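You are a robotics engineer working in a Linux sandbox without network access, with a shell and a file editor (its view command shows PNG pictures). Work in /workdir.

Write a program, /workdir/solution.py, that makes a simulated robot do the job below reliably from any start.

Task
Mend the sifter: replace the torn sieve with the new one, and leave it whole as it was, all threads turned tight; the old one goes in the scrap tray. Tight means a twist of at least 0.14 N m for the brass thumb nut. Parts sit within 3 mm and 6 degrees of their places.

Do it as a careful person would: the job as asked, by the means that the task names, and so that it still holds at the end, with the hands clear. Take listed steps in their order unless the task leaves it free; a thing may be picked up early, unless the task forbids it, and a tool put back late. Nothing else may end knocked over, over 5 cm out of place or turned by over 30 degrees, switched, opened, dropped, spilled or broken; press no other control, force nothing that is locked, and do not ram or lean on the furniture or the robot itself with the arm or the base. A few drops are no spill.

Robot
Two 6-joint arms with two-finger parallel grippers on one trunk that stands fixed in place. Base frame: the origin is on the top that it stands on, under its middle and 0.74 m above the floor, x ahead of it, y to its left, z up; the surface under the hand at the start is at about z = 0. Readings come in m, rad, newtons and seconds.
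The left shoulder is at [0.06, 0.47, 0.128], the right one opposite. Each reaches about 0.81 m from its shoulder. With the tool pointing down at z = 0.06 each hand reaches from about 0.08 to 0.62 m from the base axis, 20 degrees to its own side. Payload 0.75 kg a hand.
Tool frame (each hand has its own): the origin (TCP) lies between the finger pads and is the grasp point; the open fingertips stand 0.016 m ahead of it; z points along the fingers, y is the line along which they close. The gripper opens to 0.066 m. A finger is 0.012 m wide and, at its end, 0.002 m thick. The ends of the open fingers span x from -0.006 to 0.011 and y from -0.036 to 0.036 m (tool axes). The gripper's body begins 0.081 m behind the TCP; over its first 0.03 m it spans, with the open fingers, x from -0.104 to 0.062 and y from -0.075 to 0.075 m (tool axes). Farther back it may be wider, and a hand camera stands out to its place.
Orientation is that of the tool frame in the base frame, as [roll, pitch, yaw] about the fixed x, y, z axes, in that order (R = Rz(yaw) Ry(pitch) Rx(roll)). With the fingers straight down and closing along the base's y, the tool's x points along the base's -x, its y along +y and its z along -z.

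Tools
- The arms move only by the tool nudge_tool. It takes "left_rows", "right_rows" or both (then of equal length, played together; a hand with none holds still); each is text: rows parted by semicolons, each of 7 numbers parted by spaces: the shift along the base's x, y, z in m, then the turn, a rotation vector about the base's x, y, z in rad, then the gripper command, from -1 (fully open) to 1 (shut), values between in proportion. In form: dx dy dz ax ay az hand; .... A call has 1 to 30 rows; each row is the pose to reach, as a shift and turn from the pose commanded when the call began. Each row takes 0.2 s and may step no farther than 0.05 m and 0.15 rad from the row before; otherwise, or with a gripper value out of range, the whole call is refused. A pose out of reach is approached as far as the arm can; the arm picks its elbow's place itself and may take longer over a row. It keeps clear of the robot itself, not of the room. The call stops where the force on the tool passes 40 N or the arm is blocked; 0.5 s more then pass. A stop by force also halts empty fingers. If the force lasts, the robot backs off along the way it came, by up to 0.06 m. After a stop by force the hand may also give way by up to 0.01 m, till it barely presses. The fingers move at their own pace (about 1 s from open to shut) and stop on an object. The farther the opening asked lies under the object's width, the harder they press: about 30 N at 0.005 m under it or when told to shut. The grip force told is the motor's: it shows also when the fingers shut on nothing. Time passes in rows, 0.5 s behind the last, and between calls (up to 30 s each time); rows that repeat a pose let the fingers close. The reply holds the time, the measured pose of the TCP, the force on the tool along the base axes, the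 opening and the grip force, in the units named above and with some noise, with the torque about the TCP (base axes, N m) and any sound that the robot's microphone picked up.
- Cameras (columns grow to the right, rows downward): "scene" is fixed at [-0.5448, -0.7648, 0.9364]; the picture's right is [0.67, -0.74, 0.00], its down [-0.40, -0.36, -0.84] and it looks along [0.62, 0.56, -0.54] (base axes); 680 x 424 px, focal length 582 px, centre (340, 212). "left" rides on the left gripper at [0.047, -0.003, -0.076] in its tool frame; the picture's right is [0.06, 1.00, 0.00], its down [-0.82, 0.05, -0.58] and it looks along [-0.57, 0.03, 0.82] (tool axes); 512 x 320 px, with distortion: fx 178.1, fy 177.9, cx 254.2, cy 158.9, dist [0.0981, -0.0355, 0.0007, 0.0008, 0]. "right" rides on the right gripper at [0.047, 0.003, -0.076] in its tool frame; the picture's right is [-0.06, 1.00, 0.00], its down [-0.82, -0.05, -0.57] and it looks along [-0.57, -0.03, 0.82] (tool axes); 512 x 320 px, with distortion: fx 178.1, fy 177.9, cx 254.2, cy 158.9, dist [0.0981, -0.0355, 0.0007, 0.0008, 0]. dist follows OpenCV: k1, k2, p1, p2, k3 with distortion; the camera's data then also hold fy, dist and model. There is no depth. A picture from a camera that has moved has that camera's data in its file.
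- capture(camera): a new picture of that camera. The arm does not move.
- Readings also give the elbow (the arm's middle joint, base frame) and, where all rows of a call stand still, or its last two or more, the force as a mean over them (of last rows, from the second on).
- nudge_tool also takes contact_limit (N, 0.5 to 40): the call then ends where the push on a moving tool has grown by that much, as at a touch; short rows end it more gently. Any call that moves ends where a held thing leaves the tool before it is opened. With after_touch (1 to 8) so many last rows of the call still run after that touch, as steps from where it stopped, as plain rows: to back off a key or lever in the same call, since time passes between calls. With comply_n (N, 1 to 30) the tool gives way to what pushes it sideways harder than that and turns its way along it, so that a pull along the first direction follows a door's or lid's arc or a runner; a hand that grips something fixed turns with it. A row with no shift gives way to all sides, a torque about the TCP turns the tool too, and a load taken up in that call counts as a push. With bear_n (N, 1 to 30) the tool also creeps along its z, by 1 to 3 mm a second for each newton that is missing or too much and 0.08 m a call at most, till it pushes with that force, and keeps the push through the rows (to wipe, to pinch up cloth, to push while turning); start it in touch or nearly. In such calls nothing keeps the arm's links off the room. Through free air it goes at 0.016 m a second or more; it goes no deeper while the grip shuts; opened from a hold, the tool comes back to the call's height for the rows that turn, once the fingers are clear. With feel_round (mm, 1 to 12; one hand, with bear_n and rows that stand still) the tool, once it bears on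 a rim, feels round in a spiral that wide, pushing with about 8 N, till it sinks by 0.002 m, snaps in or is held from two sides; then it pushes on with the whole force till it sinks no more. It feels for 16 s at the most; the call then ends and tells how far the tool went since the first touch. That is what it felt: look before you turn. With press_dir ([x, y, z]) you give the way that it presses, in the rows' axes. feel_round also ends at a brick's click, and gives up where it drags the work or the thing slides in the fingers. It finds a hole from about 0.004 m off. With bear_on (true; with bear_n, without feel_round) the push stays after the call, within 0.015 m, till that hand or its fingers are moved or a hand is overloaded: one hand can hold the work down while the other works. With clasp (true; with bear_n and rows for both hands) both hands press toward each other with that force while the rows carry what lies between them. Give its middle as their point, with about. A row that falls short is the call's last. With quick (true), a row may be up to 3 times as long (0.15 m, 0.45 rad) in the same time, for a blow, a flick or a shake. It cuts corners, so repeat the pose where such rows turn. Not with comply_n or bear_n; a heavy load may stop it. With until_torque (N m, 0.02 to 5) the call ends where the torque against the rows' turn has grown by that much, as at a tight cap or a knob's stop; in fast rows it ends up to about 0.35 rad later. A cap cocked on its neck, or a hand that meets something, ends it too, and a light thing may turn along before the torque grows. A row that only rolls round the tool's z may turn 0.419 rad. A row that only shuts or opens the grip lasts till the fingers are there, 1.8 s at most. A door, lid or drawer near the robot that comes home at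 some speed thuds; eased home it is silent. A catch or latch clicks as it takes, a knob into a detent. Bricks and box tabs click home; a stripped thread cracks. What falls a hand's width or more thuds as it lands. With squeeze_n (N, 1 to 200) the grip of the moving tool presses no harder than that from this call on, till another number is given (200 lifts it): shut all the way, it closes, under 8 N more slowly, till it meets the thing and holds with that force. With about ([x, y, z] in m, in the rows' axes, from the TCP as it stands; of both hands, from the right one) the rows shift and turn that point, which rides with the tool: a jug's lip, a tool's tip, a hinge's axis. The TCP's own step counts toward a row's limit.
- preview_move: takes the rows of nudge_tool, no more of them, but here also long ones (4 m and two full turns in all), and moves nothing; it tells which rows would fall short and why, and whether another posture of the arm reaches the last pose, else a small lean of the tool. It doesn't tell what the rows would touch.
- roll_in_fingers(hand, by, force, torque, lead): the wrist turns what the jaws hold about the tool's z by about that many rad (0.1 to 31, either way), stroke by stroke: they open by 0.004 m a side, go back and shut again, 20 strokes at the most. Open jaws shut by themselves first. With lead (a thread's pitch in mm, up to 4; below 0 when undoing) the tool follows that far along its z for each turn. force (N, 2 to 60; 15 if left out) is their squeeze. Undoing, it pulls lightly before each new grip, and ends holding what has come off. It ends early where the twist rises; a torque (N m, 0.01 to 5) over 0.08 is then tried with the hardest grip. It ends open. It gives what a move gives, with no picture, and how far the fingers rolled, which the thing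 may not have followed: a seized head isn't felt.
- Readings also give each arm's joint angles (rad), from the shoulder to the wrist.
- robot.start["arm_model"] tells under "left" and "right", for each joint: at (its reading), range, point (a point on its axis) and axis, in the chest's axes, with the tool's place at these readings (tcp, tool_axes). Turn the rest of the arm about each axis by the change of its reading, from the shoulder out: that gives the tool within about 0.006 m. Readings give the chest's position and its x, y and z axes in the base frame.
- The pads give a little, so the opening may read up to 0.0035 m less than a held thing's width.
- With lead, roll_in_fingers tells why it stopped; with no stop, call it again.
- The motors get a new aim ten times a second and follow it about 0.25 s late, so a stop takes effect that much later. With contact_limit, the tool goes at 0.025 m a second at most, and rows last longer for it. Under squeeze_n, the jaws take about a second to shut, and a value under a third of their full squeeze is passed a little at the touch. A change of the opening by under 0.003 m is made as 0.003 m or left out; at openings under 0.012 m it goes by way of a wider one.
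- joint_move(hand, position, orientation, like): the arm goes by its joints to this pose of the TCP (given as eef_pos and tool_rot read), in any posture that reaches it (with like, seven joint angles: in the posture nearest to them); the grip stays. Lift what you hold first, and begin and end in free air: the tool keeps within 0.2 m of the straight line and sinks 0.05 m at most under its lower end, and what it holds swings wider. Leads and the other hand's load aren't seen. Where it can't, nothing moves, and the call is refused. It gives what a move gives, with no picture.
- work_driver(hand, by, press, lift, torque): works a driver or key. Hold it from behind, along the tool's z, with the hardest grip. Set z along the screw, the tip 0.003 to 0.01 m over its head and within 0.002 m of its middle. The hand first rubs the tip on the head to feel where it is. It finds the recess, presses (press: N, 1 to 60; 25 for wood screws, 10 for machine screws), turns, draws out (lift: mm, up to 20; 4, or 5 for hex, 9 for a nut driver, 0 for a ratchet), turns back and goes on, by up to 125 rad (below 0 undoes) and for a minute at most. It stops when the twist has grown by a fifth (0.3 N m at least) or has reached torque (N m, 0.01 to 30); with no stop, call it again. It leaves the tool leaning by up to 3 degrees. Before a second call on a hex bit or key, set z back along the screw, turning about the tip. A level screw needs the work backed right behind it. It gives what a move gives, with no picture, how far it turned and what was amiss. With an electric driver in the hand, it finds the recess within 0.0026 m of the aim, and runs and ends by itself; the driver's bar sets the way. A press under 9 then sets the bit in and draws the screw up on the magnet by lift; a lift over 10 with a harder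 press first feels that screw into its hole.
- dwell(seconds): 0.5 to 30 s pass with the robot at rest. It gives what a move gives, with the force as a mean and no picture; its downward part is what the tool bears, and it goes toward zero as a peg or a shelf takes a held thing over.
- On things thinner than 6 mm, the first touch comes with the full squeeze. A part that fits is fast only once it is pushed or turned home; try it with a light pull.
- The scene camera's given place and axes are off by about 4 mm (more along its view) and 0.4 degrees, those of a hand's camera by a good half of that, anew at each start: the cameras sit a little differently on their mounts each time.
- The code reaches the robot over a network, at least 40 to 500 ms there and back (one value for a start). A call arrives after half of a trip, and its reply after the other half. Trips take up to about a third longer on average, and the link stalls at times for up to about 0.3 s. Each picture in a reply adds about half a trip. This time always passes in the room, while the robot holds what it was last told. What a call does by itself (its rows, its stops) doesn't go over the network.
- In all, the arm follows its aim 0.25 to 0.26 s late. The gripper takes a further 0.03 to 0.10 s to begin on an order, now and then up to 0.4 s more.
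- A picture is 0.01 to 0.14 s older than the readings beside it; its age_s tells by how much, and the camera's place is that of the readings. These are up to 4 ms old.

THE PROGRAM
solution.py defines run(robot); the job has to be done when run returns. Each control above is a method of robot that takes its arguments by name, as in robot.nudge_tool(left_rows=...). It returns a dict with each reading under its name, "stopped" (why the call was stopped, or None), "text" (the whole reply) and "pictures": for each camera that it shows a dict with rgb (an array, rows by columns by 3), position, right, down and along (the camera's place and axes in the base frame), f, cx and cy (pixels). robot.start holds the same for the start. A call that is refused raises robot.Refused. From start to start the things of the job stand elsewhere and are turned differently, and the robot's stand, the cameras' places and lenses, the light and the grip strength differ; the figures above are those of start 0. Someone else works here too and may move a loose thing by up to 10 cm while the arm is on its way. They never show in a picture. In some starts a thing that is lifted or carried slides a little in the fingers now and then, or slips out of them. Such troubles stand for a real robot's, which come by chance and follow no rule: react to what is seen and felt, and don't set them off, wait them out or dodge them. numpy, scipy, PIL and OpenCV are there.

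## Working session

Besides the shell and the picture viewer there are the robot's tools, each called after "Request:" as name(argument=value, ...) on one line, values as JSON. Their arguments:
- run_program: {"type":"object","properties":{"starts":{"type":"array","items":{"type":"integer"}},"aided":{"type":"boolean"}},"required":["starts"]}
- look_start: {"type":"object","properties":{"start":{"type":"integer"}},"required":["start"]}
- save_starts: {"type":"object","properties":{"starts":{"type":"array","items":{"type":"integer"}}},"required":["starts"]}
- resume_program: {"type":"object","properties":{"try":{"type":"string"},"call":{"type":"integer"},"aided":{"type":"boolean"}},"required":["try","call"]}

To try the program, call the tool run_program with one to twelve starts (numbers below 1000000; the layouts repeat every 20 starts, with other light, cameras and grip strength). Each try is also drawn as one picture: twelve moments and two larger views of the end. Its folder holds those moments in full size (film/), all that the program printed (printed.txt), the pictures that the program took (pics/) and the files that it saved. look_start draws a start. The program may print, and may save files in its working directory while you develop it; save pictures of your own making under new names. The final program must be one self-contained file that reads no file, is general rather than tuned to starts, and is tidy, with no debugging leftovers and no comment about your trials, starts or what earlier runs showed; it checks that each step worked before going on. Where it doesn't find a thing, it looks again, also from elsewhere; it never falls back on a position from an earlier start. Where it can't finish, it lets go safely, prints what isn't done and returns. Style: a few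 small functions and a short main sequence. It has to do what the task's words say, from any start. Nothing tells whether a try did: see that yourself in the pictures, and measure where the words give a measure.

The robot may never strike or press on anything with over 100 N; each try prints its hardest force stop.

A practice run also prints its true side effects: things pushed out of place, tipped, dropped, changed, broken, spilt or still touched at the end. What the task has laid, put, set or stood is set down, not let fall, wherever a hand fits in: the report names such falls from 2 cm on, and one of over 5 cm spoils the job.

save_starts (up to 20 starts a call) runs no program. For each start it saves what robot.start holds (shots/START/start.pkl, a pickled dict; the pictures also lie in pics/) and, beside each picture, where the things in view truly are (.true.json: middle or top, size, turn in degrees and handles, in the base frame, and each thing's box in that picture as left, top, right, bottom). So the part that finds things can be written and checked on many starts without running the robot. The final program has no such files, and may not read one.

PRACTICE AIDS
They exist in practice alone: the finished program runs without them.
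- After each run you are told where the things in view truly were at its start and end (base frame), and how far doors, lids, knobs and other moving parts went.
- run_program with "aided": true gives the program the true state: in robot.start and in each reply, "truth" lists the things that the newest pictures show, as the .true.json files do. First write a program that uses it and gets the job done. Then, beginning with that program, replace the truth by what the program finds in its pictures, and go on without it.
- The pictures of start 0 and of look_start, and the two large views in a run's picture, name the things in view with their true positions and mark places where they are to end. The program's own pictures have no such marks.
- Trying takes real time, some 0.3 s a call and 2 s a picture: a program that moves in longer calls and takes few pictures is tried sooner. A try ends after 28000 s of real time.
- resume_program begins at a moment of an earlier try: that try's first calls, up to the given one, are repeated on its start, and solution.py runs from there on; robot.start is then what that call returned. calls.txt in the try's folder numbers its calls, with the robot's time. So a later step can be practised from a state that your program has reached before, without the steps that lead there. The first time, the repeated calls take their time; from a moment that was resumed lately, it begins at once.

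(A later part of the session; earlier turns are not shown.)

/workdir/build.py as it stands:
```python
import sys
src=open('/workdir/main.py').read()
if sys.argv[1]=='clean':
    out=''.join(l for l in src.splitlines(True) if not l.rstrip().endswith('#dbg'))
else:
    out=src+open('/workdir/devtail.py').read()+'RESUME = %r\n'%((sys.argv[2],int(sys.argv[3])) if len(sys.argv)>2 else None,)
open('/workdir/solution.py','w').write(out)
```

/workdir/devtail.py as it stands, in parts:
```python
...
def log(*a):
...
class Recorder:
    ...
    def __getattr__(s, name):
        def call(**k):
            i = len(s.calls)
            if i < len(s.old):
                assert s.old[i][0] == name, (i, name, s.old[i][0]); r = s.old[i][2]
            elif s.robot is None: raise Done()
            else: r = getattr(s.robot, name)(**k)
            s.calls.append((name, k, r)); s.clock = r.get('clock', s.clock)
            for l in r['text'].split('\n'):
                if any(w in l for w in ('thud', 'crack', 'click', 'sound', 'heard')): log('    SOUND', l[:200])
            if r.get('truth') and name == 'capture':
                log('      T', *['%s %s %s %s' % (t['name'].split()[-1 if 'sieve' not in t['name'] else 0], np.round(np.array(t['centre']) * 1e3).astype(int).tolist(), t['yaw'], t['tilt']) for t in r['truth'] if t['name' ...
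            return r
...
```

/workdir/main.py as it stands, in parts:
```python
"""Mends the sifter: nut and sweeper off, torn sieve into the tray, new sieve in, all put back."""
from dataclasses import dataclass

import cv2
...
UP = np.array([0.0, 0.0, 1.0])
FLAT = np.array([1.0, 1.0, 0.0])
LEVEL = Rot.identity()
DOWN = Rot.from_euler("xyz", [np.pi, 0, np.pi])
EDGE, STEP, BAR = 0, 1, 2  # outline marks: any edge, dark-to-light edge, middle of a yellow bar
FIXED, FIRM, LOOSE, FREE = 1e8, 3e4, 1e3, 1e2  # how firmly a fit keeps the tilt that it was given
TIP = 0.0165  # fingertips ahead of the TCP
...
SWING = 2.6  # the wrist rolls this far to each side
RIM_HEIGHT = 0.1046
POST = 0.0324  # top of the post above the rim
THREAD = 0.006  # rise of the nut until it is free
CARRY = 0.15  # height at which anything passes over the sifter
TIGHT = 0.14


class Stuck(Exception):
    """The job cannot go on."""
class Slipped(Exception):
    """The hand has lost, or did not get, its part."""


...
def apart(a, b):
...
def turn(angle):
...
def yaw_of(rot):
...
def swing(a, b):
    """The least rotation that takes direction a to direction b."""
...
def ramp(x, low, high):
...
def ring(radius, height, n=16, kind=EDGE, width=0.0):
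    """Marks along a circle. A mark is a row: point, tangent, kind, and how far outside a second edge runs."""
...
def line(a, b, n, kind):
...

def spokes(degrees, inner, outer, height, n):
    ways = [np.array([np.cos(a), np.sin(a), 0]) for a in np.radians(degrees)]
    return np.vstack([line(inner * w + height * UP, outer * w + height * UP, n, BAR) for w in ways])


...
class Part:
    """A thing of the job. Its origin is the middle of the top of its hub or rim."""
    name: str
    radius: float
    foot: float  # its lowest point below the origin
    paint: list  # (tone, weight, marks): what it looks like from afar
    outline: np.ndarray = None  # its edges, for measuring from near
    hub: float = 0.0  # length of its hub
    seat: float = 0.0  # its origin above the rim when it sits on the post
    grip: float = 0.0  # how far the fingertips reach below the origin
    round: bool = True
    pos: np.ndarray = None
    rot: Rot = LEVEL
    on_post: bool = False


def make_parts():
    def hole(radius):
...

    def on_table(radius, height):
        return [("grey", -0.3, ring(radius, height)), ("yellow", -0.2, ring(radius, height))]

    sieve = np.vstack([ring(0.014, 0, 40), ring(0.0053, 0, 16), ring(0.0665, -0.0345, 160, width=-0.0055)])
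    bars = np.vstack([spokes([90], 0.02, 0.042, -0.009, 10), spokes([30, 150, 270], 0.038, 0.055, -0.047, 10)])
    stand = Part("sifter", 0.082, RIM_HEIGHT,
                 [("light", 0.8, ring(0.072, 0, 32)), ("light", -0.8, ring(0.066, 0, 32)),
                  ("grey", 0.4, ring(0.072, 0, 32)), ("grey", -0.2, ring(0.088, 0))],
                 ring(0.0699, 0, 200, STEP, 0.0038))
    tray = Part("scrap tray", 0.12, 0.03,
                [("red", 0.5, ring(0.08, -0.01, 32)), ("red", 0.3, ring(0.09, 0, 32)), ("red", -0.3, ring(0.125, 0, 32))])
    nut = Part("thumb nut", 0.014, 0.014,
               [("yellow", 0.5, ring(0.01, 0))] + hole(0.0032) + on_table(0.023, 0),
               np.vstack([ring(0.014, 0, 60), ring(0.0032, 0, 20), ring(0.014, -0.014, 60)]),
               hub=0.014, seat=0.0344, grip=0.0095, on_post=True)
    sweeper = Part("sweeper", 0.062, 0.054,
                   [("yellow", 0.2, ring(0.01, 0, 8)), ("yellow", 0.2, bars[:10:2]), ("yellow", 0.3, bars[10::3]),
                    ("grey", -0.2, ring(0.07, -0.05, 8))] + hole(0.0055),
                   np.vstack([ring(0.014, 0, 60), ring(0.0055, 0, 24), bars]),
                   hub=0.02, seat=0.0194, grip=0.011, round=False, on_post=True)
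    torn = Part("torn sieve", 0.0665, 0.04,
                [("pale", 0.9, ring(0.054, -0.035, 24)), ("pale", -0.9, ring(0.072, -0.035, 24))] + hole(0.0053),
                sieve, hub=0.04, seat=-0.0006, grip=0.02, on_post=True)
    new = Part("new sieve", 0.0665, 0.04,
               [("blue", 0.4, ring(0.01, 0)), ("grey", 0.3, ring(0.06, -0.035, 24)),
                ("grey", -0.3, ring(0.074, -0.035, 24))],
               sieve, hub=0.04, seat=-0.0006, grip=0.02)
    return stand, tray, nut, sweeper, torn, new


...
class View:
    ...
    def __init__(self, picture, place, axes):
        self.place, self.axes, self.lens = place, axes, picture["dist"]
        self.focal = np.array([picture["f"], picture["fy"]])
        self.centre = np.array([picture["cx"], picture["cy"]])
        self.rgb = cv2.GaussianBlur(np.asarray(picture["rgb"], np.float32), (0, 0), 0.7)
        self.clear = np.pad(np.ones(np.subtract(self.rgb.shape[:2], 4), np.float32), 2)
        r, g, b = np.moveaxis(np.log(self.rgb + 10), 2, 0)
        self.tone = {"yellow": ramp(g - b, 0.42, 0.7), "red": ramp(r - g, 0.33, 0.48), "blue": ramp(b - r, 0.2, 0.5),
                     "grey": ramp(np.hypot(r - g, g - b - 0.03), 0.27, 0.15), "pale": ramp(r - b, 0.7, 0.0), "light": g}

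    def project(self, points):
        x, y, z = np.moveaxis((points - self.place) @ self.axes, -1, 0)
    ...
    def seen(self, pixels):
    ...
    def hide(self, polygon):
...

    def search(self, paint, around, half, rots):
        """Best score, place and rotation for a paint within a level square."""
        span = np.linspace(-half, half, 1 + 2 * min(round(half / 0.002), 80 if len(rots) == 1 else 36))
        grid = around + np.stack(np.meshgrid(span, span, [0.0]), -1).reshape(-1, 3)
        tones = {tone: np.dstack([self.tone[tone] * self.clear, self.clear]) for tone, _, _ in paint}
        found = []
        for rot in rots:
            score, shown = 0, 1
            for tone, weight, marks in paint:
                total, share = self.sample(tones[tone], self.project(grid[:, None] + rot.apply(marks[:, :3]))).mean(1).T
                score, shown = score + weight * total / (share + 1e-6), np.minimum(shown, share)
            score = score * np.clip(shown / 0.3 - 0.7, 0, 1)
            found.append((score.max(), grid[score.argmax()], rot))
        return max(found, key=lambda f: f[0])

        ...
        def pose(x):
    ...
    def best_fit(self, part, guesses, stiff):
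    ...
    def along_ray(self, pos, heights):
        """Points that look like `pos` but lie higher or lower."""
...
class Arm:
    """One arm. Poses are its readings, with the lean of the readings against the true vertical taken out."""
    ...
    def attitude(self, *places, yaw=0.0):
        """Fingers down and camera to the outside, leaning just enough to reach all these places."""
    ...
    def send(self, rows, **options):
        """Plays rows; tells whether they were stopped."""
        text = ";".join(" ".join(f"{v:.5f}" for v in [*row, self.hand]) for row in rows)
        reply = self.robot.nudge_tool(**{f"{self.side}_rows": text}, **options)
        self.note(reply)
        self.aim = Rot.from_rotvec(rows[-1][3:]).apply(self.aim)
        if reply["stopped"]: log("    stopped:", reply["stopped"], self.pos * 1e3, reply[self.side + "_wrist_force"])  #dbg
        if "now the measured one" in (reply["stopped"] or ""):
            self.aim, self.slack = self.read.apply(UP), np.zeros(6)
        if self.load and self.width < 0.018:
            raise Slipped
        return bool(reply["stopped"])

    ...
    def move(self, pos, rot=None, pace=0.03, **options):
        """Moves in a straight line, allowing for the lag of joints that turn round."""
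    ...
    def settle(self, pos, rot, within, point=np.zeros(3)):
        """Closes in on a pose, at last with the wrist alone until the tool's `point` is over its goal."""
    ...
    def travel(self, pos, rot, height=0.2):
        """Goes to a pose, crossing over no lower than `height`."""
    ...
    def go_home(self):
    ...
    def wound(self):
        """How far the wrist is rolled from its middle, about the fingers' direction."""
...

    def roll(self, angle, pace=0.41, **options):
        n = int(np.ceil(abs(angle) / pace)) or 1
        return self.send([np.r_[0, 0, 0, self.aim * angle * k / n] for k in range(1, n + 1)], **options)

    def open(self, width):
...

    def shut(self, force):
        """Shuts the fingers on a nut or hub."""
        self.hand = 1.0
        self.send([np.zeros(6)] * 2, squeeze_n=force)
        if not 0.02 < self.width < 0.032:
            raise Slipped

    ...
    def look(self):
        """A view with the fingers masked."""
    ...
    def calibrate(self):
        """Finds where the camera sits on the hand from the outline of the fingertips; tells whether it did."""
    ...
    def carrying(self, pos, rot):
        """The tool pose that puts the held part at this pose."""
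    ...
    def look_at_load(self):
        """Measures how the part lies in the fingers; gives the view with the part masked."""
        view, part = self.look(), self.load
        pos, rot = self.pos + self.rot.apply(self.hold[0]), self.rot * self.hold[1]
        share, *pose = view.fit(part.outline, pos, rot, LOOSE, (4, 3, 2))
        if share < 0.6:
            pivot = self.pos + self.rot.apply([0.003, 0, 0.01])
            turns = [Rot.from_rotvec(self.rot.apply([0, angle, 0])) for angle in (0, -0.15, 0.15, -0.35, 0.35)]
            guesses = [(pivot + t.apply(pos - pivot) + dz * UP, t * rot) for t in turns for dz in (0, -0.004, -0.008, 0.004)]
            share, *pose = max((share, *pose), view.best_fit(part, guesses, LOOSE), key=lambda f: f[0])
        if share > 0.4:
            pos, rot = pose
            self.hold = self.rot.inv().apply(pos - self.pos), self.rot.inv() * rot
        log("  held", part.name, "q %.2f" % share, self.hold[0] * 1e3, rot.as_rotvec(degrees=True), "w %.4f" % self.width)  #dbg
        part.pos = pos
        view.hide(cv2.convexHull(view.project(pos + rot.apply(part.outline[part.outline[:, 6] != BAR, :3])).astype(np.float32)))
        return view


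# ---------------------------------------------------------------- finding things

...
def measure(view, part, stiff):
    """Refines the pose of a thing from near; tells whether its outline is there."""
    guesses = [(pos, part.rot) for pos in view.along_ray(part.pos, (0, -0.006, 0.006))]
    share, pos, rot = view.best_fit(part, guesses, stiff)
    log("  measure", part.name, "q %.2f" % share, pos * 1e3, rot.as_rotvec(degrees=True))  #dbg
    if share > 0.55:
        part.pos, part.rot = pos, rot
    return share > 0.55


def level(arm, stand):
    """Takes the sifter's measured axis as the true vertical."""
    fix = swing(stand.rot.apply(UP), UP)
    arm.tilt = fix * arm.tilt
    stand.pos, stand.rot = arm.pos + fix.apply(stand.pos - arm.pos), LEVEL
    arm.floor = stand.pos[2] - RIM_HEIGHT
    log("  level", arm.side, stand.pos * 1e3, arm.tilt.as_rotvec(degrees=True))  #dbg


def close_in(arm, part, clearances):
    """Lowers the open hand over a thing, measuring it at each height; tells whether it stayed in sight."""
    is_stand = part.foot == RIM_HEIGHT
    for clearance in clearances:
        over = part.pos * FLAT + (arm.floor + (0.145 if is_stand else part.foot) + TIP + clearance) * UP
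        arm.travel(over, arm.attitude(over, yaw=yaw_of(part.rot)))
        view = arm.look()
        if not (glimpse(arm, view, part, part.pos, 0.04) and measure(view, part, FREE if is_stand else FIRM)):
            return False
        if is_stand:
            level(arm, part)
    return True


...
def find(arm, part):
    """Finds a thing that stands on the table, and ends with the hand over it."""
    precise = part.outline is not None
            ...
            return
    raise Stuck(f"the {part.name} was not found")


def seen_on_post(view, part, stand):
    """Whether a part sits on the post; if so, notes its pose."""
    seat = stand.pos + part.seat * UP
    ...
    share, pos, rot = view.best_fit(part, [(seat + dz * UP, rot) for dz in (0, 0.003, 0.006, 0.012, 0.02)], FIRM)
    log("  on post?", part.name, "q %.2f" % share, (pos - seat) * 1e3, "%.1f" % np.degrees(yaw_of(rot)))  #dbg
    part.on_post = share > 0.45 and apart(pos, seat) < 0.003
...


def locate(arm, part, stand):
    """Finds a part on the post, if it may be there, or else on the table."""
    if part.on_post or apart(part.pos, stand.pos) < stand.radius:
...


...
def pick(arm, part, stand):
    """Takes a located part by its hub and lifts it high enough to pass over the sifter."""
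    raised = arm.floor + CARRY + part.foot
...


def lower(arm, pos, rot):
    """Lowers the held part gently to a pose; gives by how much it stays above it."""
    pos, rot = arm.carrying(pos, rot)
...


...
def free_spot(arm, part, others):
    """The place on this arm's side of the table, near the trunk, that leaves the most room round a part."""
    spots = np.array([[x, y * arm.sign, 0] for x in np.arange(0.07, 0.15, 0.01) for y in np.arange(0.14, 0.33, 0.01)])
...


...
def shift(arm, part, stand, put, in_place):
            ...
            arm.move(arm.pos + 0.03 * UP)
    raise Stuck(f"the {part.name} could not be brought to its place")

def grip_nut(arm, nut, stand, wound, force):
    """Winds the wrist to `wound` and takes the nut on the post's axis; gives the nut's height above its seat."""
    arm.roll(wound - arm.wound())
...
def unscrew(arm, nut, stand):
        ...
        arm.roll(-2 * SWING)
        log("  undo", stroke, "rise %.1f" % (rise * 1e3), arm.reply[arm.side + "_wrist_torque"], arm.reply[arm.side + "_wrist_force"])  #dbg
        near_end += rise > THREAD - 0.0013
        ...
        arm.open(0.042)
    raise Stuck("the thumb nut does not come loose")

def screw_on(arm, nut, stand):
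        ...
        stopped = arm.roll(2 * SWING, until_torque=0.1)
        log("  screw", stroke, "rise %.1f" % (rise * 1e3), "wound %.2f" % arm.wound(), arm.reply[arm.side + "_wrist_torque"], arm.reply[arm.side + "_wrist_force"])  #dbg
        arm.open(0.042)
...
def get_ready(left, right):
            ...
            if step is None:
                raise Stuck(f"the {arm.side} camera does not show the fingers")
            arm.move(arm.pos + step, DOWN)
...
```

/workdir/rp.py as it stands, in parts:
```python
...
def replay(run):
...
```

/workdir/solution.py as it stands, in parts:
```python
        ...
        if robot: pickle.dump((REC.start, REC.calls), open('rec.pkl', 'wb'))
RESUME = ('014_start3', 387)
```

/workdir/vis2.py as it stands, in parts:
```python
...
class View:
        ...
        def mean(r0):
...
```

View /workdir/tmp/m.png

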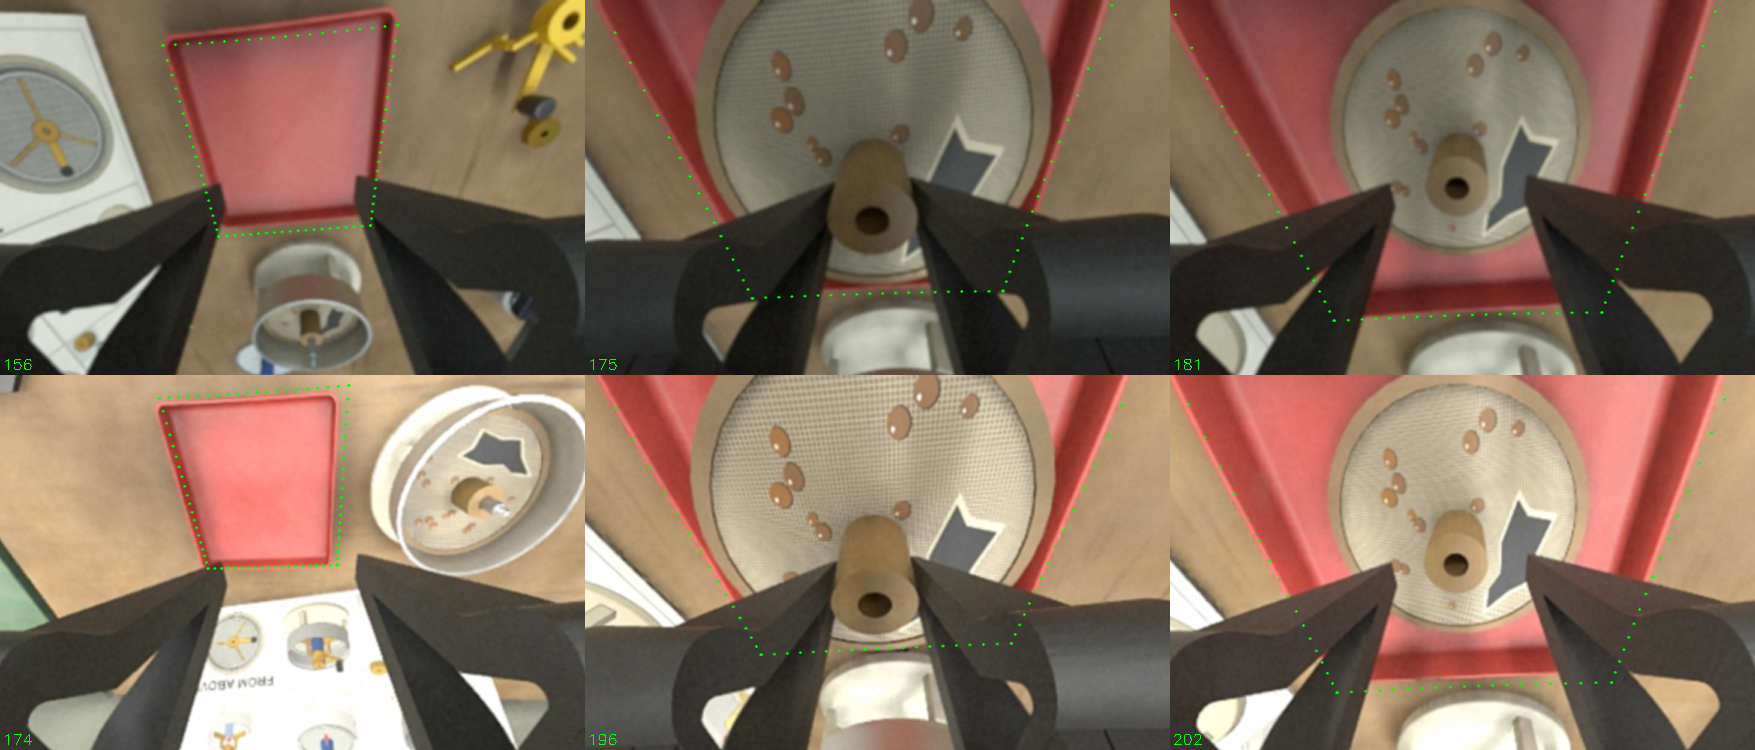

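```bash
cd /workdir && cat > edit1.py <<'E'
import re
s=open('main_014.py').read()
def rep(a,b,n=1):
    global s
    assert s.count(a)>=1,a
    s=s.replace(a,b) if n==0 else s.replace(a,b,n)
rep('from dataclasses import dataclass\n','from collections import namedtuple\nfrom contextlib import suppress\nfrom dataclasses import dataclass\n')
rep('TIGHT = 0.14\n','TIGHT = 0.14  # the twist that the nut must have\nDRAG = 0.14  # allowance for friction and noise in the twist that the wrist reads\n')
rep('''"""The hand has lost, or did not get, its part."""''','''"""The hand has lost its part, or did not get it."""''')
rep('''def spokes(''','''def square(half, n=8):
    corners = np.array([[1, 1, 0], [-1, 1, 0], [-1, -1, 0], [1, -1, 0], [1, 1, 0]]) * half
    return np.vstack([line(a, b, n + 2, EDGE)[1:-1] for a, b in zip(corners, corners[1:])])


def spokes(''')
rep('''    round: bool = True
    pos: np.ndarray = None
    rot: Rot = LEVEL
    on_post: bool = False


def make_parts():''','''    period: float = 0.0  # the turn in degrees after which it looks the same; 0 if it is round
    hover: tuple = (0.06, 0.02)  # the fingertips' heights above the origin for measuring it
    owed: str = ""  # what is still to be done with it
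    on_post: bool = False
    pos: np.ndarray = None
    rot: Rot = LEVEL
    heading: Rot = None  # how it was turned on the post
    rest: np.ndarray = None  # where it may be stood


Things = namedtuple("Things", "stand tray nut sweeper torn new")


def make_things():''')
rep('''    def on_table(radius, height):
        return [("grey", -0.3, ring(radius, height)), ("yellow", -0.2, ring(radius, height))]

''','')
rep('''ring(0.0699, 0, 200, STEP, 0.0038))''','''ring(0.0699, 0, 200, STEP, 0.0038), hover=(0.1, 0.06))''')
rep('''[("red", 0.5, ring(0.08, -0.01, 32)), ("red", 0.3, ring(0.09, 0, 32)), ("red", -0.3, ring(0.125, 0, 32))])''',
 '''[("red", 0.25, square(0.08)), ("red", 0.25, square(0.09)), ("red", -0.15, square(0.095)),
                 ("red", -0.15, square(0.11))], period=90, hover=(0.17,))''')
rep('''[("yellow", 0.5, ring(0.01, 0))] + hole(0.0032) + on_table(0.023, 0),''','''[("brass", 0.5, ring(0.01, 0)), ("grey", -0.3, ring(0.023, 0)), ("brass", -0.2, ring(0.023, 0))] + hole(0.0032),''')
rep('''grip=0.0095, on_post=True)''','''grip=0.0095, on_post=True, owed="back on the post and tight")''')
rep('''round=False, on_post=True)''','''period=360, on_post=True, owed="back on the new sieve")''')
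rep('''grip=0.02, on_post=True)''','''grip=0.02, on_post=True, owed="in the scrap tray")''')
rep('''grip=0.02)
    return stand, tray, nut, sweeper, torn, new''','''grip=0.02, owed="in the sifter")
    return Things(stand, tray, nut, sweeper, torn, new)''')
rep('''"pale": ramp(r - b, 0.7, 0.0), "light": g}
''','''"pale": ramp(r - b, 0.7, 0.0), "light": g}
        self.tone["brass"] = np.maximum(self.tone["yellow"], ramp(self.rgb[..., 1], 210, 240))
''')
rep('''    def search(self''','''    def hide_body(self, points):
        self.hide(cv2.convexHull(self.project(points).astype(np.float32)))

    def search(self''')
rep('''        view.hide(cv2.convexHull(view.project(pos + rot.apply(part.outline[part.outline[:, 6] != BAR, :3])).astype(np.float32)))
''','''        view.hide_body(pos + rot.apply(part.outline[part.outline[:, 6] != BAR, :3]))
''')
rep('''        if "now the measured one" in (reply["stopped"] or ""):
''','''        if "now the measured one" in (reply["stopped"] or "") or self.aim @ self.read.apply(UP) < np.cos(0.06):
''')
rep('''    def roll(self, angle, pace=0.41, **options):
        n = int(np.ceil(abs(angle) / pace)) or 1
        return self.send([np.r_[0, 0, 0, self.aim * angle * k / n] for k in range(1, n + 1)], **options)
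''','''    def roll(self, angle, still=0, **options):
        n = int(np.ceil(abs(angle) / 0.41)) or 1
        return self.send([np.r_[0, 0, 0, self.aim * angle * min(k / n, 1)] for k in range(1, n + still + 1)], **options)
''')
rep('''    def shut(self, force):''','''    def let_go(self, rise):
        self.open(0.05)
        self.move(self.pos + rise * UP, pace=0.012)

    def shut(self, force):''')
s=s[:s.index('# ---------------------------------------------------------------- finding things')]
s+=open('tail.txt').read()
open('main.py','w').write(s)
E
cat > tail.txt <<'E'
# ---------------------------------------------------------------- finding things

def rotations(part, step):
    return [turn(a) for a in np.radians(np.arange(-part.period / 2, part.period / 2, step))] or [LEVEL]


def glimpse(arm, part, stand, around, half):
    """Looks for a thing standing on the table within `half` of a place; gives the view if it is there."""
    view = arm.look()
    if part is not stand:
        view.hide_body(stand.pos + np.vstack([ring(0.082, -RIM_HEIGHT), ring(0.075, 0), ring(0.06, 0.035)])[:, :3])
    score, pos, rot = max((view.search(part.paint, around * FLAT + (arm.floor + part.foot + dz) * UP, half, rotations(part, 6))
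                           for dz in ((0, -0.012, 0.012) if part is stand else (0,))), key=lambda f: f[0])
    log("  glimpse", part.name, "s %.2f" % score, pos * 1e3, "%.0f" % np.degrees(yaw_of(rot)))  #dbg
    if score > 0.45:
        part.pos, part.rot = pos, rot
        return view


def measure(view, part, stiff):
    """Refines the pose of a thing from near; tells whether its outline is there."""
    guesses = [(pos, part.rot) for pos in view.along_ray(part.pos, (0, -0.006, 0.006))]
    share, pos, rot = view.best_fit(part, guesses, stiff)
    log("  measure", part.name, "q %.2f" % share, pos * 1e3, rot.as_rotvec(degrees=True))  #dbg
    found = share > 0.5 and abs(pos[2] - part.pos[2]) < 0.018
    if found:
        part.pos, part.rot = pos, rot
    return found


def level(arm, stand):
    """Takes the sifter's measured axis as the true vertical."""
    fix = swing(stand.rot.apply(UP), UP)
    arm.tilt = fix * arm.tilt
    stand.pos, stand.rot = arm.pos + fix.apply(stand.pos - arm.pos), LEVEL
    arm.floor = stand.pos[2] - RIM_HEIGHT
    log("  level", arm.side, stand.pos * 1e3, arm.tilt.as_rotvec(degrees=True))  #dbg


def close_in(arm, part, stand, heights):
    """Lowers the open hand over a thing, measuring it at each height; tells whether it stayed in sight."""
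    for height in heights:
        over = part.pos * FLAT + (arm.floor + part.foot + TIP + height) * UP
        arm.travel(over, arm.attitude(over, yaw=yaw_of(part.rot)))
        view = glimpse(arm, part, stand, part.pos, 0.04)
        if not view or part.outline is not None and not measure(view, part, FREE if part is stand else FIRM):
            return False
        if part is stand:
            level(arm, stand)
    return True


def vantages(arm, part):
    """Hand poses to look from, each with the square to search: near the last known place first, then all over."""
    if part.pos is not None:
        last = part.pos * FLAT
        for out, height in ((0.4 * part.radius, 0.23), (0.11, 0.26), (-0.07, 0.26)):
            pos = last + [0, out * arm.sign, height]
            yield pos, arm.attitude(pos), last, 0.14
    for x, y in ((0.24, 0.13), (0.1, 0.22), (0.3, 0.3), (0.18, 0.06)):
        yield np.array([x, y * arm.sign, 0.29]), DOWN, np.array([0.22, 0.12 * arm.sign, 0]), 0.26


def find(arm, part, stand):
    """Finds a thing that stands on the table, and ends with the hand over it."""
    if part.pos is not None and apart(part.pos, arm.pos) < 0.03 and close_in(arm, part, stand, part.hover[-1:]):
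        return
    for _ in range(3):
        for pos, rot, around, half in vantages(arm, part):
            arm.travel(pos, rot)
            if glimpse(arm, part, stand, around, half):
                if close_in(arm, part, stand, part.hover):
                    return
                if half < 0.2 and _ == 0:
                    break
    raise Stuck(f"the {part.name} was not found")


def seen_on_post(view, part, stand):
    """Whether a part sits on the post; if so, notes its pose."""
    seat = stand.pos + part.seat * UP
    rot = view.search(part.paint, seat, 0, rotations(part, 3))[2]
    share, pos, rot = view.best_fit(part, [(seat + dz * UP, rot) for dz in (0, 0.003, 0.006, 0.012, 0.02)], FIRM)
    log("  on post?", part.name, "q %.2f" % share, (pos - seat) * 1e3, "%.1f" % np.degrees(yaw_of(rot)))  #dbg
    part.on_post = share > 0.45 and apart(pos, seat) < 0.003 and pos[2] > seat[2] - 0.006
    if part.on_post:
        part.pos, part.rot = stand.pos * FLAT + pos[2] * UP, rot
    return part.on_post


def locate(arm, part, stand):
    """Finds a part on the post, if it may be there, or else on the table."""
    if part.on_post or apart(part.pos, stand.pos) < stand.radius:
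        for _ in range(2):
            find(arm, stand, stand)
            if seen_on_post(arm.look(), part, stand):
                return
        part.pos = stand.pos + [-0.05, 0.05 * arm.sign, 0]
    find(arm, part, stand)


# ---------------------------------------------------------------- handling

def pick(arm, part, stand):
    """Takes a located part by its hub and lifts it high enough to pass over the sifter."""
    raised = arm.floor + CARRY + part.foot
    ends = [place * FLAT + (raised - part.grip + TIP) * UP for place in (part.pos, stand.pos)]
    rot = arm.attitude(*ends, yaw=yaw_of(part.rot))
    pos = part.pos - part.grip / 2 * UP - rot.apply([0.003, 0, TIP - part.grip / 2])
    lift = pos - part.pos[2] * UP
    log("pick", part.name, arm.side, pos * 1e3)  #dbg
    if not part.on_post:
        part.rest = part.pos - (arm.floor + part.foot) * UP
    arm.move(pos + (part.grip + 0.008) * UP, rot)
    arm.move(pos + 0.001 * UP, rot, pace=0.008)
    arm.settle(pos, rot, 0.001)
    arm.shut(20)
    arm.load, arm.hold = part, (arm.rot.inv().apply(part.pos - arm.pos), arm.rot.inv() * part.rot)
    arm.look_at_load()
    off_post = lift + (stand.pos[2] + POST + part.hub + 0.004) * UP
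    if part.on_post and all(arm.move(off_post, rot, pace=0.005, contact_limit=limit) for limit in (14, 18, 22)):
        raise Slipped
    arm.move(lift + raised * UP, rot, pace=0.015)
    part.on_post = False
    arm.look_at_load()


def lower(arm, pos, rot):
    """Lowers the held part gently to a pose; gives by how much it stays above it."""
    for limit in (8, 13):
        goal, tool = arm.carrying(pos, rot)
        stopped = arm.move(goal - 0.003 * UP, tool, pace=0.005, contact_limit=limit)
        arm.look_at_load()
        short = arm.load.pos[2] - pos[2]
        log("  lowered", limit, "short %.1f" % (short * 1e3), arm.reply[arm.side + "_wrist_force"])  #dbg
        if short < 0.003:
            break
    return short


def set_down(arm, part):
    """Stands the held part at its resting place."""
    pos = part.rest + (arm.floor + part.foot) * UP
    arm.travel(*arm.carrying(pos + 0.05 * UP, LEVEL), arm.pos[2])
    arm.look_at_load()
    arm.move(*arm.carrying(pos + 0.012 * UP, LEVEL), pace=0.012)
    lower(arm, pos, LEVEL)
    part.pos, part.rot = pos, LEVEL
    arm.let_go(part.grip + 0.01)


def free_spot(arm, part, things):
    """The place on this arm's side of the table, near the trunk, that leaves the most room round a part."""
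    spots = np.array([[x, y * arm.sign, 0] for x in np.arange(0.07, 0.15, 0.01) for y in np.arange(0.14, 0.33, 0.01)])
    room = [apart(spots, 0) - 0.12, apart(spots, arm.shoulder) - 0.14]
    room += [apart(spots, thing.pos) - thing.radius - max(part.radius, 0.04)
             for thing in things if thing is not part and thing.pos is not None]
    return spots[np.argmax(np.min(room, 0))]


def line_up(arm, part, stand, rot):
    """Brings the held part's bore just over the post; tells whether the sifter was seen."""
    wide, places = part.radius > 0.065, []
    for aside in (0.07, -0.07) if wide else (0.0,):  # a sieve hides the rim, so it is held to both sides
        arm.move(*arm.carrying(stand.pos * FLAT + [aside, 0, arm.floor + CARRY + part.foot], rot))
        if measure(arm.look_at_load(), stand, FIXED):
            places.append(stand.pos)
    if not places:
        return False
    stand.pos = np.mean(places, 0)
    for _ in range(1 if wide else 2):
        pos, tool = arm.carrying(stand.pos + (POST + part.hub + 0.005) * UP, rot)
        arm.move(pos + 0.002 * UP, tool, pace=0.012)
        arm.settle(pos, tool, 0.0004, arm.hold[0] - arm.hold[1].apply(part.hub * UP))
        view = arm.look_at_load()
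        if not wide:
            measure(view, stand, FIXED)
    return True


def mount(arm, part, stand, height):
    """Lowers the held part over the post to `height` above the rim; what will not go on is stood back."""
    rot = part.heading or LEVEL
    for _ in range(2):
        if not line_up(arm, part, stand, rot):
            break
        short = lower(arm, stand.pos + height * UP, rot)
        if short > 0.003:
            arm.send([np.zeros(6)] * 2, bear_n=8, feel_round=3, press_dir=[0, 0, -1])
            log("  felt", arm.reply["text"][-300:])  #dbg
            short = lower(arm, stand.pos + height * UP, rot)
        if short < 0.003:
            part.on_post = True
            return arm.let_go(part.grip + 0.01)
        arm.move(arm.pos + (arm.floor + CARRY + part.foot - part.pos[2]) * UP, pace=0.008)
    set_down(arm, part)
    find(arm, stand, stand)


# ---------------------------------------------------------------- the thread

def reach_nut(arm, nut):
    arm.open(0.042)
    arm.settle(nut.pos + (TIP + 0.008) * UP, arm.attitude(), 0.002)
    arm.move(nut.pos + (TIP - nut.grip + 0.001) * UP, arm.attitude(), pace=0.008)


def grip_nut(arm, nut, stand, wound, force):
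    """Winds the wrist to `wound` and takes the nut on the post's axis; gives the nut's height above its seat."""
    arm.roll(wound - arm.wound())
    view = arm.look()
    if not (measure(view, stand, FIXED) and seen_on_post(view, nut, stand)):
        raise Slipped
    arm.settle(nut.pos + (TIP - nut.grip) * UP, swing(arm.rot.apply(UP), -UP) * arm.rot, 0.001)
    arm.shut(force)
    return nut.pos[2] - stand.pos[2] - nut.seat


def unscrew(arm, nut, stand):
    """Turns the nut back until it has risen to the end of its thread, and two strokes more."""
    reach_nut(arm, nut)
    near_end = 0
    for stroke in range(18):
        rise = grip_nut(arm, nut, stand, SWING, 30 if stroke == 0 else 18)
        arm.roll(-2 * SWING)
        log("  undo", stroke, "rise %.1f" % (rise * 1e3), "w %.4f" % arm.width, arm.reply[arm.side + "_wrist_torque"], arm.reply[arm.side + "_wrist_force"])  #dbg
        arm.open(0.042)
        near_end += rise > THREAD - 0.0013
        if near_end == 3:
            arm.roll(-arm.wound())
            return arm.let_go(0.025)
    raise Stuck("the thumb nut does not come loose")


def holds_twist(arm):
    """Turns the gripped nut on in small steps with a hard grip; tells whether it took the twist of a tight one."""
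    arm.shut(30)
    for step in range(10):
        arm.roll(0.07, still=3)
        log("    twist %.2f" % arm.twist, "wound %.2f" % arm.wound(), "w %.4f" % arm.width)  #dbg
        if arm.twist > TIGHT + DRAG:
            return True
        if step > 2 and arm.twist < DRAG:
            break
    arm.shut(16)
    return False


def screw_on(arm, nut, stand):
    """Runs the nut down, stroke by stroke, until it is seated and tight."""
    reach_nut(arm, nut)
    for stroke in range(18):
        rise = grip_nut(arm, nut, stand, -SWING, 16)
        if rise < 0.0012 and holds_twist(arm):
            arm.open(0.042)
            arm.roll(-arm.wound())
            return arm.let_go(0.025)
        arm.roll(SWING - arm.wound(), until_torque=0.1)
        log("  screw", stroke, "rise %.1f" % (rise * 1e3), "wound %.2f" % arm.wound(), "w %.4f" % arm.width, arm.reply[arm.side + "_wrist_torque"], arm.reply[arm.side + "_wrist_force"])  #dbg
        arm.open(0.042)
    raise Stuck("the thumb nut does not run down")


# ---------------------------------------------------------------- the job
# Each of these steps looks where its part is, and either finds its work done or has one go at it.

def take_off(arm, part, things):
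    locate(arm, part, things.stand)
    if not part.on_post:
        return True
    part.heading = part.heading or turn(yaw_of(part.rot))
    part.rest = free_spot(arm, part, things)
    if part is things.nut:
        unscrew(arm, part, things.stand)
        locate(arm, part, things.stand)
    pick(arm, part, things.stand)
    set_down(arm, part)


def scrap(arm, part, things):
    find(arm, things.tray, things.stand)
    locate(arm, part, things.stand)
    if apart(part.pos, things.tray.pos) < 0.02:
        return True
    pick(arm, part, things.stand)
    part.rest = things.tray.pos * FLAT + 0.004 * UP
    set_down(arm, part)


def put_on(arm, part, things):
    stand = things.stand
    locate(arm, part, stand)
    if part.on_post and part is things.nut:
        screw_on(arm, part, stand)
        return True
    askew = abs(yaw_of(part.rot * (part.heading or LEVEL).inv()))
    if part.on_post and abs(part.pos[2] - stand.pos[2] - part.seat) < 0.003 and askew < np.radians(3):
        return True
    pick(arm, part, stand)
    mount(arm, part, stand, part.seat + THREAD * (part is things.nut))


def persist(step, arm, part, things):
    """Repeats a step until it finds its work done; a lost part is sought where the hand was."""
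    for _ in range(7):
        try:
            if step(arm, part, things):
                return
        except Slipped:
            log("SLIPPED", part.name, arm.pos * 1e3)  #dbg
            part.pos = arm.pos.copy()
            arm.let_go(0.03)
    raise Stuck(f"the {part.name} could not be brought to its place")


def get_ready(arm):
    arm.go_home()
    for step in ([-0.06, 0, -0.06], [0, -0.08 * arm.sign, 0], [0.06, 0, 0]):
        if arm.calibrate():
            return arm.open(0.05)
        arm.move(arm.pos + step, DOWN)
    raise Stuck(f"the {arm.side} camera does not show the fingers")


def mend(left, right, things):
    stand, tray, nut, sweeper, torn, new = things
    get_ready(right)
    get_ready(left)
    find(left, stand, stand)
    find(left, new, stand)
    near, working = left if stand.pos[1] > 0.005 else right, left
    for step, arm, part in ((take_off, near, nut), (take_off, near, sweeper), (scrap, right, torn),
                            (put_on, left, new), (put_on, near, sweeper), (put_on, near, nut)):
        if arm is not working:
            working.go_home()
            working = arm
            find(arm, stand, stand)
        if arm is right and tray.pos is None:
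            find(arm, tray, stand)
        log("STEP", step.__name__, part.name)  #dbg
        persist(step, arm, part, things)
        if step is not take_off:
            part.owed = ""


def withdraw(arm):
    """Stands down what the hand still holds, and takes the hand clear."""
    if arm.load:
        with suppress(Slipped):
            arm.move(arm.pos * FLAT + 0.22 * UP, pace=0.01)
            set_down(arm, arm.load)
    arm.open(0.05)
    arm.go_home()


def run(robot):
    arms, things = (Arm(robot, "left"), Arm(robot, "right")), make_things()
    try:
        mend(*arms, things)
    except (Stuck, robot.Refused) as reason:
        print("Stopped:", reason)
    for arm in arms:
        with suppress(robot.Refused):
            withdraw(arm)
    for part in things:
        if part.owed:
            print(f"Not done: the {part.name} is not {part.owed}")
E
python3 edit1.py && python3 -c "
import main
from scipy.spatial.transform import Rotation as R
try: print(bool(R.identity()))
except Exception as e: print('bool',e)
import scipy; print(scipy.__version__)"; cat t6.py
```

```text
True
1.16.1
import pickle,mont,time,sys
from main import *
from t1 import truth
np.set_printoptions(precision=2,suppress=True,linewidth=200,sign=' ')
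def hide_fingers(v,width,pos,rot):
    for side in (1,-1):
        back,a,b,heel=v.project(pos+rot.apply(finger(width,side))); back,heel=a+2.6*(back-a),b+6*(heel-b); far=[side*900,0]
        v.hide(np.array([back+far,back,a,b,heel,heel+far]))
def view(s):
    pic=s['pic']; ax=Rot.from_matrix(np.array([pic['right'],pic['down'],pic['along']]).T); R=s['tilt']*s['read']
    v=View(pic,s['p']+R.apply(s['cam']),(s['tilt']*ax).as_matrix()); hide_fingers(v,s['width'],s['p'],R); return v
stand,tray,nut,sweeper,torn,new=make_parts()
if __name__=='__main__':
  for s in range(20):
    st=pickle.load(open(f'shots/{s}/start.pkl','rb')); T=truth(s); o=[]
    for h in('left','right'):
        v=view(dict(pic=st['pictures'][h],p=np.array(st[h+'_eef_pos']),read=Rot.from_euler('xyz',st[h+'_tool_rot']),tilt=LEVEL,cam=np.array([.047,0,-.075]),width=.066))
        for P,n in((stand,'sifter stand'),(new,'new sieve'),(tray,'scrap tray')):
            t=np.array(T[n].get('centre') or T[n]['top'])*FLAT+P.foot*UP; vis=v.seen(v.project(t+ring(P.radius*.85,0)[:,:3])).mean()
            sc,p,_=max((v.search(P.paint,np.array([.25,0,P.foot+dz]),.32,[LEVEL]) for dz in ((-.015,0,.015) if P is stand else (0,))),key=lambda f:f[0])
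            o.append('%s v%.1f s%.2f e%3d'%(n[:3],vis,sc,apart(p,t)*1e3))
    print(s,' | '.join(o))
```

```bash
cd /workdir && cat > ed.py <<'E'
# usage: from ed import *; rep(a,b); save()
s=open('/workdir/main.py').read()
def rep(a,b,n=1):
    global s
    assert s.count(a)==n or (n==0 and a in s),(s.count(a),a)
    s=s.replace(a,b)
def between(a,b,new):
    global s
    i=s.index(a); j=s.index(b,i); s=s[:i]+new+s[j:]
def save(): open('/workdir/main.py','w').write(s)
E
python3 - <<'E'
from ed import *
rep("    heading: Rot = None  # how it was turned on the post\n","    heading: float = 0.0  # how it was turned on the post\n")
rep("rot = part.heading or LEVEL","rot = turn(part.heading)")
rep("""    part.heading = part.heading or turn(yaw_of(part.rot))
    part.rest = free_spot(arm, part, things)
""","""    if part.rest is None:
        part.heading, part.rest = yaw_of(part.rot), free_spot(arm, part, things)
""")
rep("(part.heading or LEVEL).inv()","turn(-part.heading)")
between("def vantages(","def seen_on_post",'''def vantages(arm, part):
    """Hand poses to look from, each with the square to search: near the last known place first, then all over."""
    if part.pos is not None:
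        for out, height in ((0.4 * part.radius, 0.23), (0.11, 0.26), (-0.07, 0.26)):
            pos = part.pos * FLAT + [0, out * arm.sign, height]
            yield pos, arm.attitude(pos), part.pos, 0.14
    for x, y in ((0.24, 0.13), (0.1, 0.22), (0.3, 0.3), (0.18, 0.06)):
        yield np.array([x, y * arm.sign, 0.29]), DOWN, np.array([0.22, 0.12 * arm.sign, 0]), 0.26


def find(arm, part, stand):
    """Finds a thing that stands on the table, and ends with the hand over it."""
    is_near = part.pos is not None and apart(part.pos, arm.pos) < 0.03 and arm.pos[2] < part.foot + part.hover[0] + TIP
    if is_near and close_in(arm, part, stand, part.hover[-1:]):
        return
    for pos, rot, around, half in 2 * list(vantages(arm, part)):
        arm.travel(pos, rot)
        if glimpse(arm, part, stand, around, half) and close_in(arm, part, stand, part.hover):
            return
    raise Stuck(f"the {part.name} was not found")


''')
rep("        part.pos = stand.pos + [-0.05, 0.05 * arm.sign, 0]\n","        part.pos = stand.pos\n")
save()
E
cat > t9.py <<'E'
from rp import *
import main,time
from main import *
T=make_things()
for run in ('014_start3','014_start8'):
    V,view=replay(run)
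    for i in V:
        tr={t['name']:t for t in V[i]['truth'] if 'centre' in t}
        for P,n in ((T.tray,'scrap tray'),(T.nut,'brass thumb nut')):
            if n not in tr: continue
            c=np.array(tr[n]['centre'])
            if c[2]>.03 or apart(c,V[i]['pos'])>.15 or V[i]['width']<.035: continue
            v=view(i); t0=time.time()
            sc,p,r=v.search(P.paint,c*FLAT+(V[i]['floor']+P.foot)*UP,.14,rotations(P,6))
            print(run,i,n,'s %.2f'%sc,(p-c)[:2]*1e3,'%.0f'%np.degrees(yaw_of(r)),(V[i]['pos']-c)*1e3,'%.1fs'%(time.time()-t0))
E
python3 t9.py
```

```text
014_start3 31 scrap tray s 0.66 [ 3.9  7.8] 3 [-78.3 103.  282.8] 0.9s
014_start3 128 brass thumb nut s 1.57 [ 4.  4.] 0 [  2.8   7.5  40.3] 0.1s
014_start3 153 brass thumb nut s 1.35 [ 2.  2.] 0 [ 54.2 -93.   79. ] 0.1s
014_start3 156 scrap tray s 0.69 [ 0.  -7.8] 3 [  0.9 -36.7 207.1] 0.9s
014_start3 181 scrap tray s 0.42 [ 0.   7.8] 3 [-1.5 -8.7 58.4] 0.7s
014_start3 236 brass thumb nut s 1.22 [ 58. -78.] 0 [  59.2 -119.   240.7] 0.1s
014_start3 238 brass thumb nut s 1.08 [ 58. -78.] 0 [ 55.5 -87.8 120.1] 0.1s
014_start3 240 brass thumb nut s 1.27 [ 2.  2.] 0 [ 57.8 -90.6  78.5] 0.1s
014_start3 275 brass thumb nut s 1.22 [  6.  14.] 0 [  1.   -2.8 236.2] 0.1s
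014_start3 277 brass thumb nut s 1.10 [  8.  18.] 0 [   4.8 -106.9  256.4] 0.1s
014_start3 279 brass thumb nut s 1.35 [  6.  14.] 0 [   4.    75.   245.3] 0.1s
014_start3 282 brass thumb nut s 1.61 [ 4.  6.] 0 [  7.8  14.3  77.3] 0.1s
014_start3 284 brass thumb nut s 1.32 [ 8.  6.] 0 [ 32.6  61.5  41.4] 0.1s
014_start3 287 scrap tray s 0.72 [ 3.9  7.8] 3 [-78.9 103.1 268.6] 1.0s
014_start3 293 brass thumb nut s 1.32 [  6.  14.] 0 [  62.7   43.2  302.4] 0.1s
014_start3 296 brass thumb nut s 1.75 [ 6.  8.] 0 [  6.   11.5  77.6] 0.1s
014_start3 298 brass thumb nut s 1.61 [ 6.  6.] 0 [  5.9   7.2  41.5] 0.1s
014_start8 136 brass thumb nut s 1.73 [-2.  6.] 0 [-2.3  0.5 44. ] 0.1s
014_start8 163 brass thumb nut s 1.40 [-2.  2.] 0 [  40.1  101.9   84.7] 0.1s
014_start8 174 scrap tray s 0.66 [ 3.9 -3.9] -3 [-29.3  50.5 283.2] 0.7s
014_start8 202 scrap tray s 0.44 [  3.9 -11.7] 3 [ 2.4 -2.1 59.9] 0.6s
014_start8 251 brass thumb nut s 1.25 [-6.  0.] 0 [  35.3  125.6  228.4] 0.1s
014_start8 253 brass thumb nut s 1.46 [-4.  0.] 0 [  38.9   96.5  122.6] 0.1s
014_start8 255 brass thumb nut s 1.49 [-2.  0.] 0 [ 38.1  98.4  84.5] 0.1s
014_start8 293 brass thumb nut s 1.53 [-4.  8.] 0 [ -0.5  11.3 226.9] 0.1s
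014_start8 295 brass thumb nut s 1.64 [-4.  6.] 0 [-4.8 10.1 84.7] 0.1s
014_start8 297 brass thumb nut s 1.79 [-2.  6.] 0 [-1.4  4.1 43.5] 0.1s
```

```bash
cd /workdir && python3 - <<'E'
from ed import *
rep('''[("red", 0.25, square(0.08)), ("red", 0.25, square(0.09)), ("red", -0.15, square(0.095)),
                 ("red", -0.15, square(0.11))]''','''[("red", 0.3, square(0.08)), ("red", 0.3, square(0.09)), ("red", -0.2, square(0.095)),
                 ("red", -0.2, square(0.11))]''')
rep("rotations(part, 6)","rotations(part, 5)")
save()
E
python3 build.py dev && python3 -m pyflakes main.py 2>/dev/null | grep -v "'log'"; python3 -c "import solution"; nproc
```

```text
2
```

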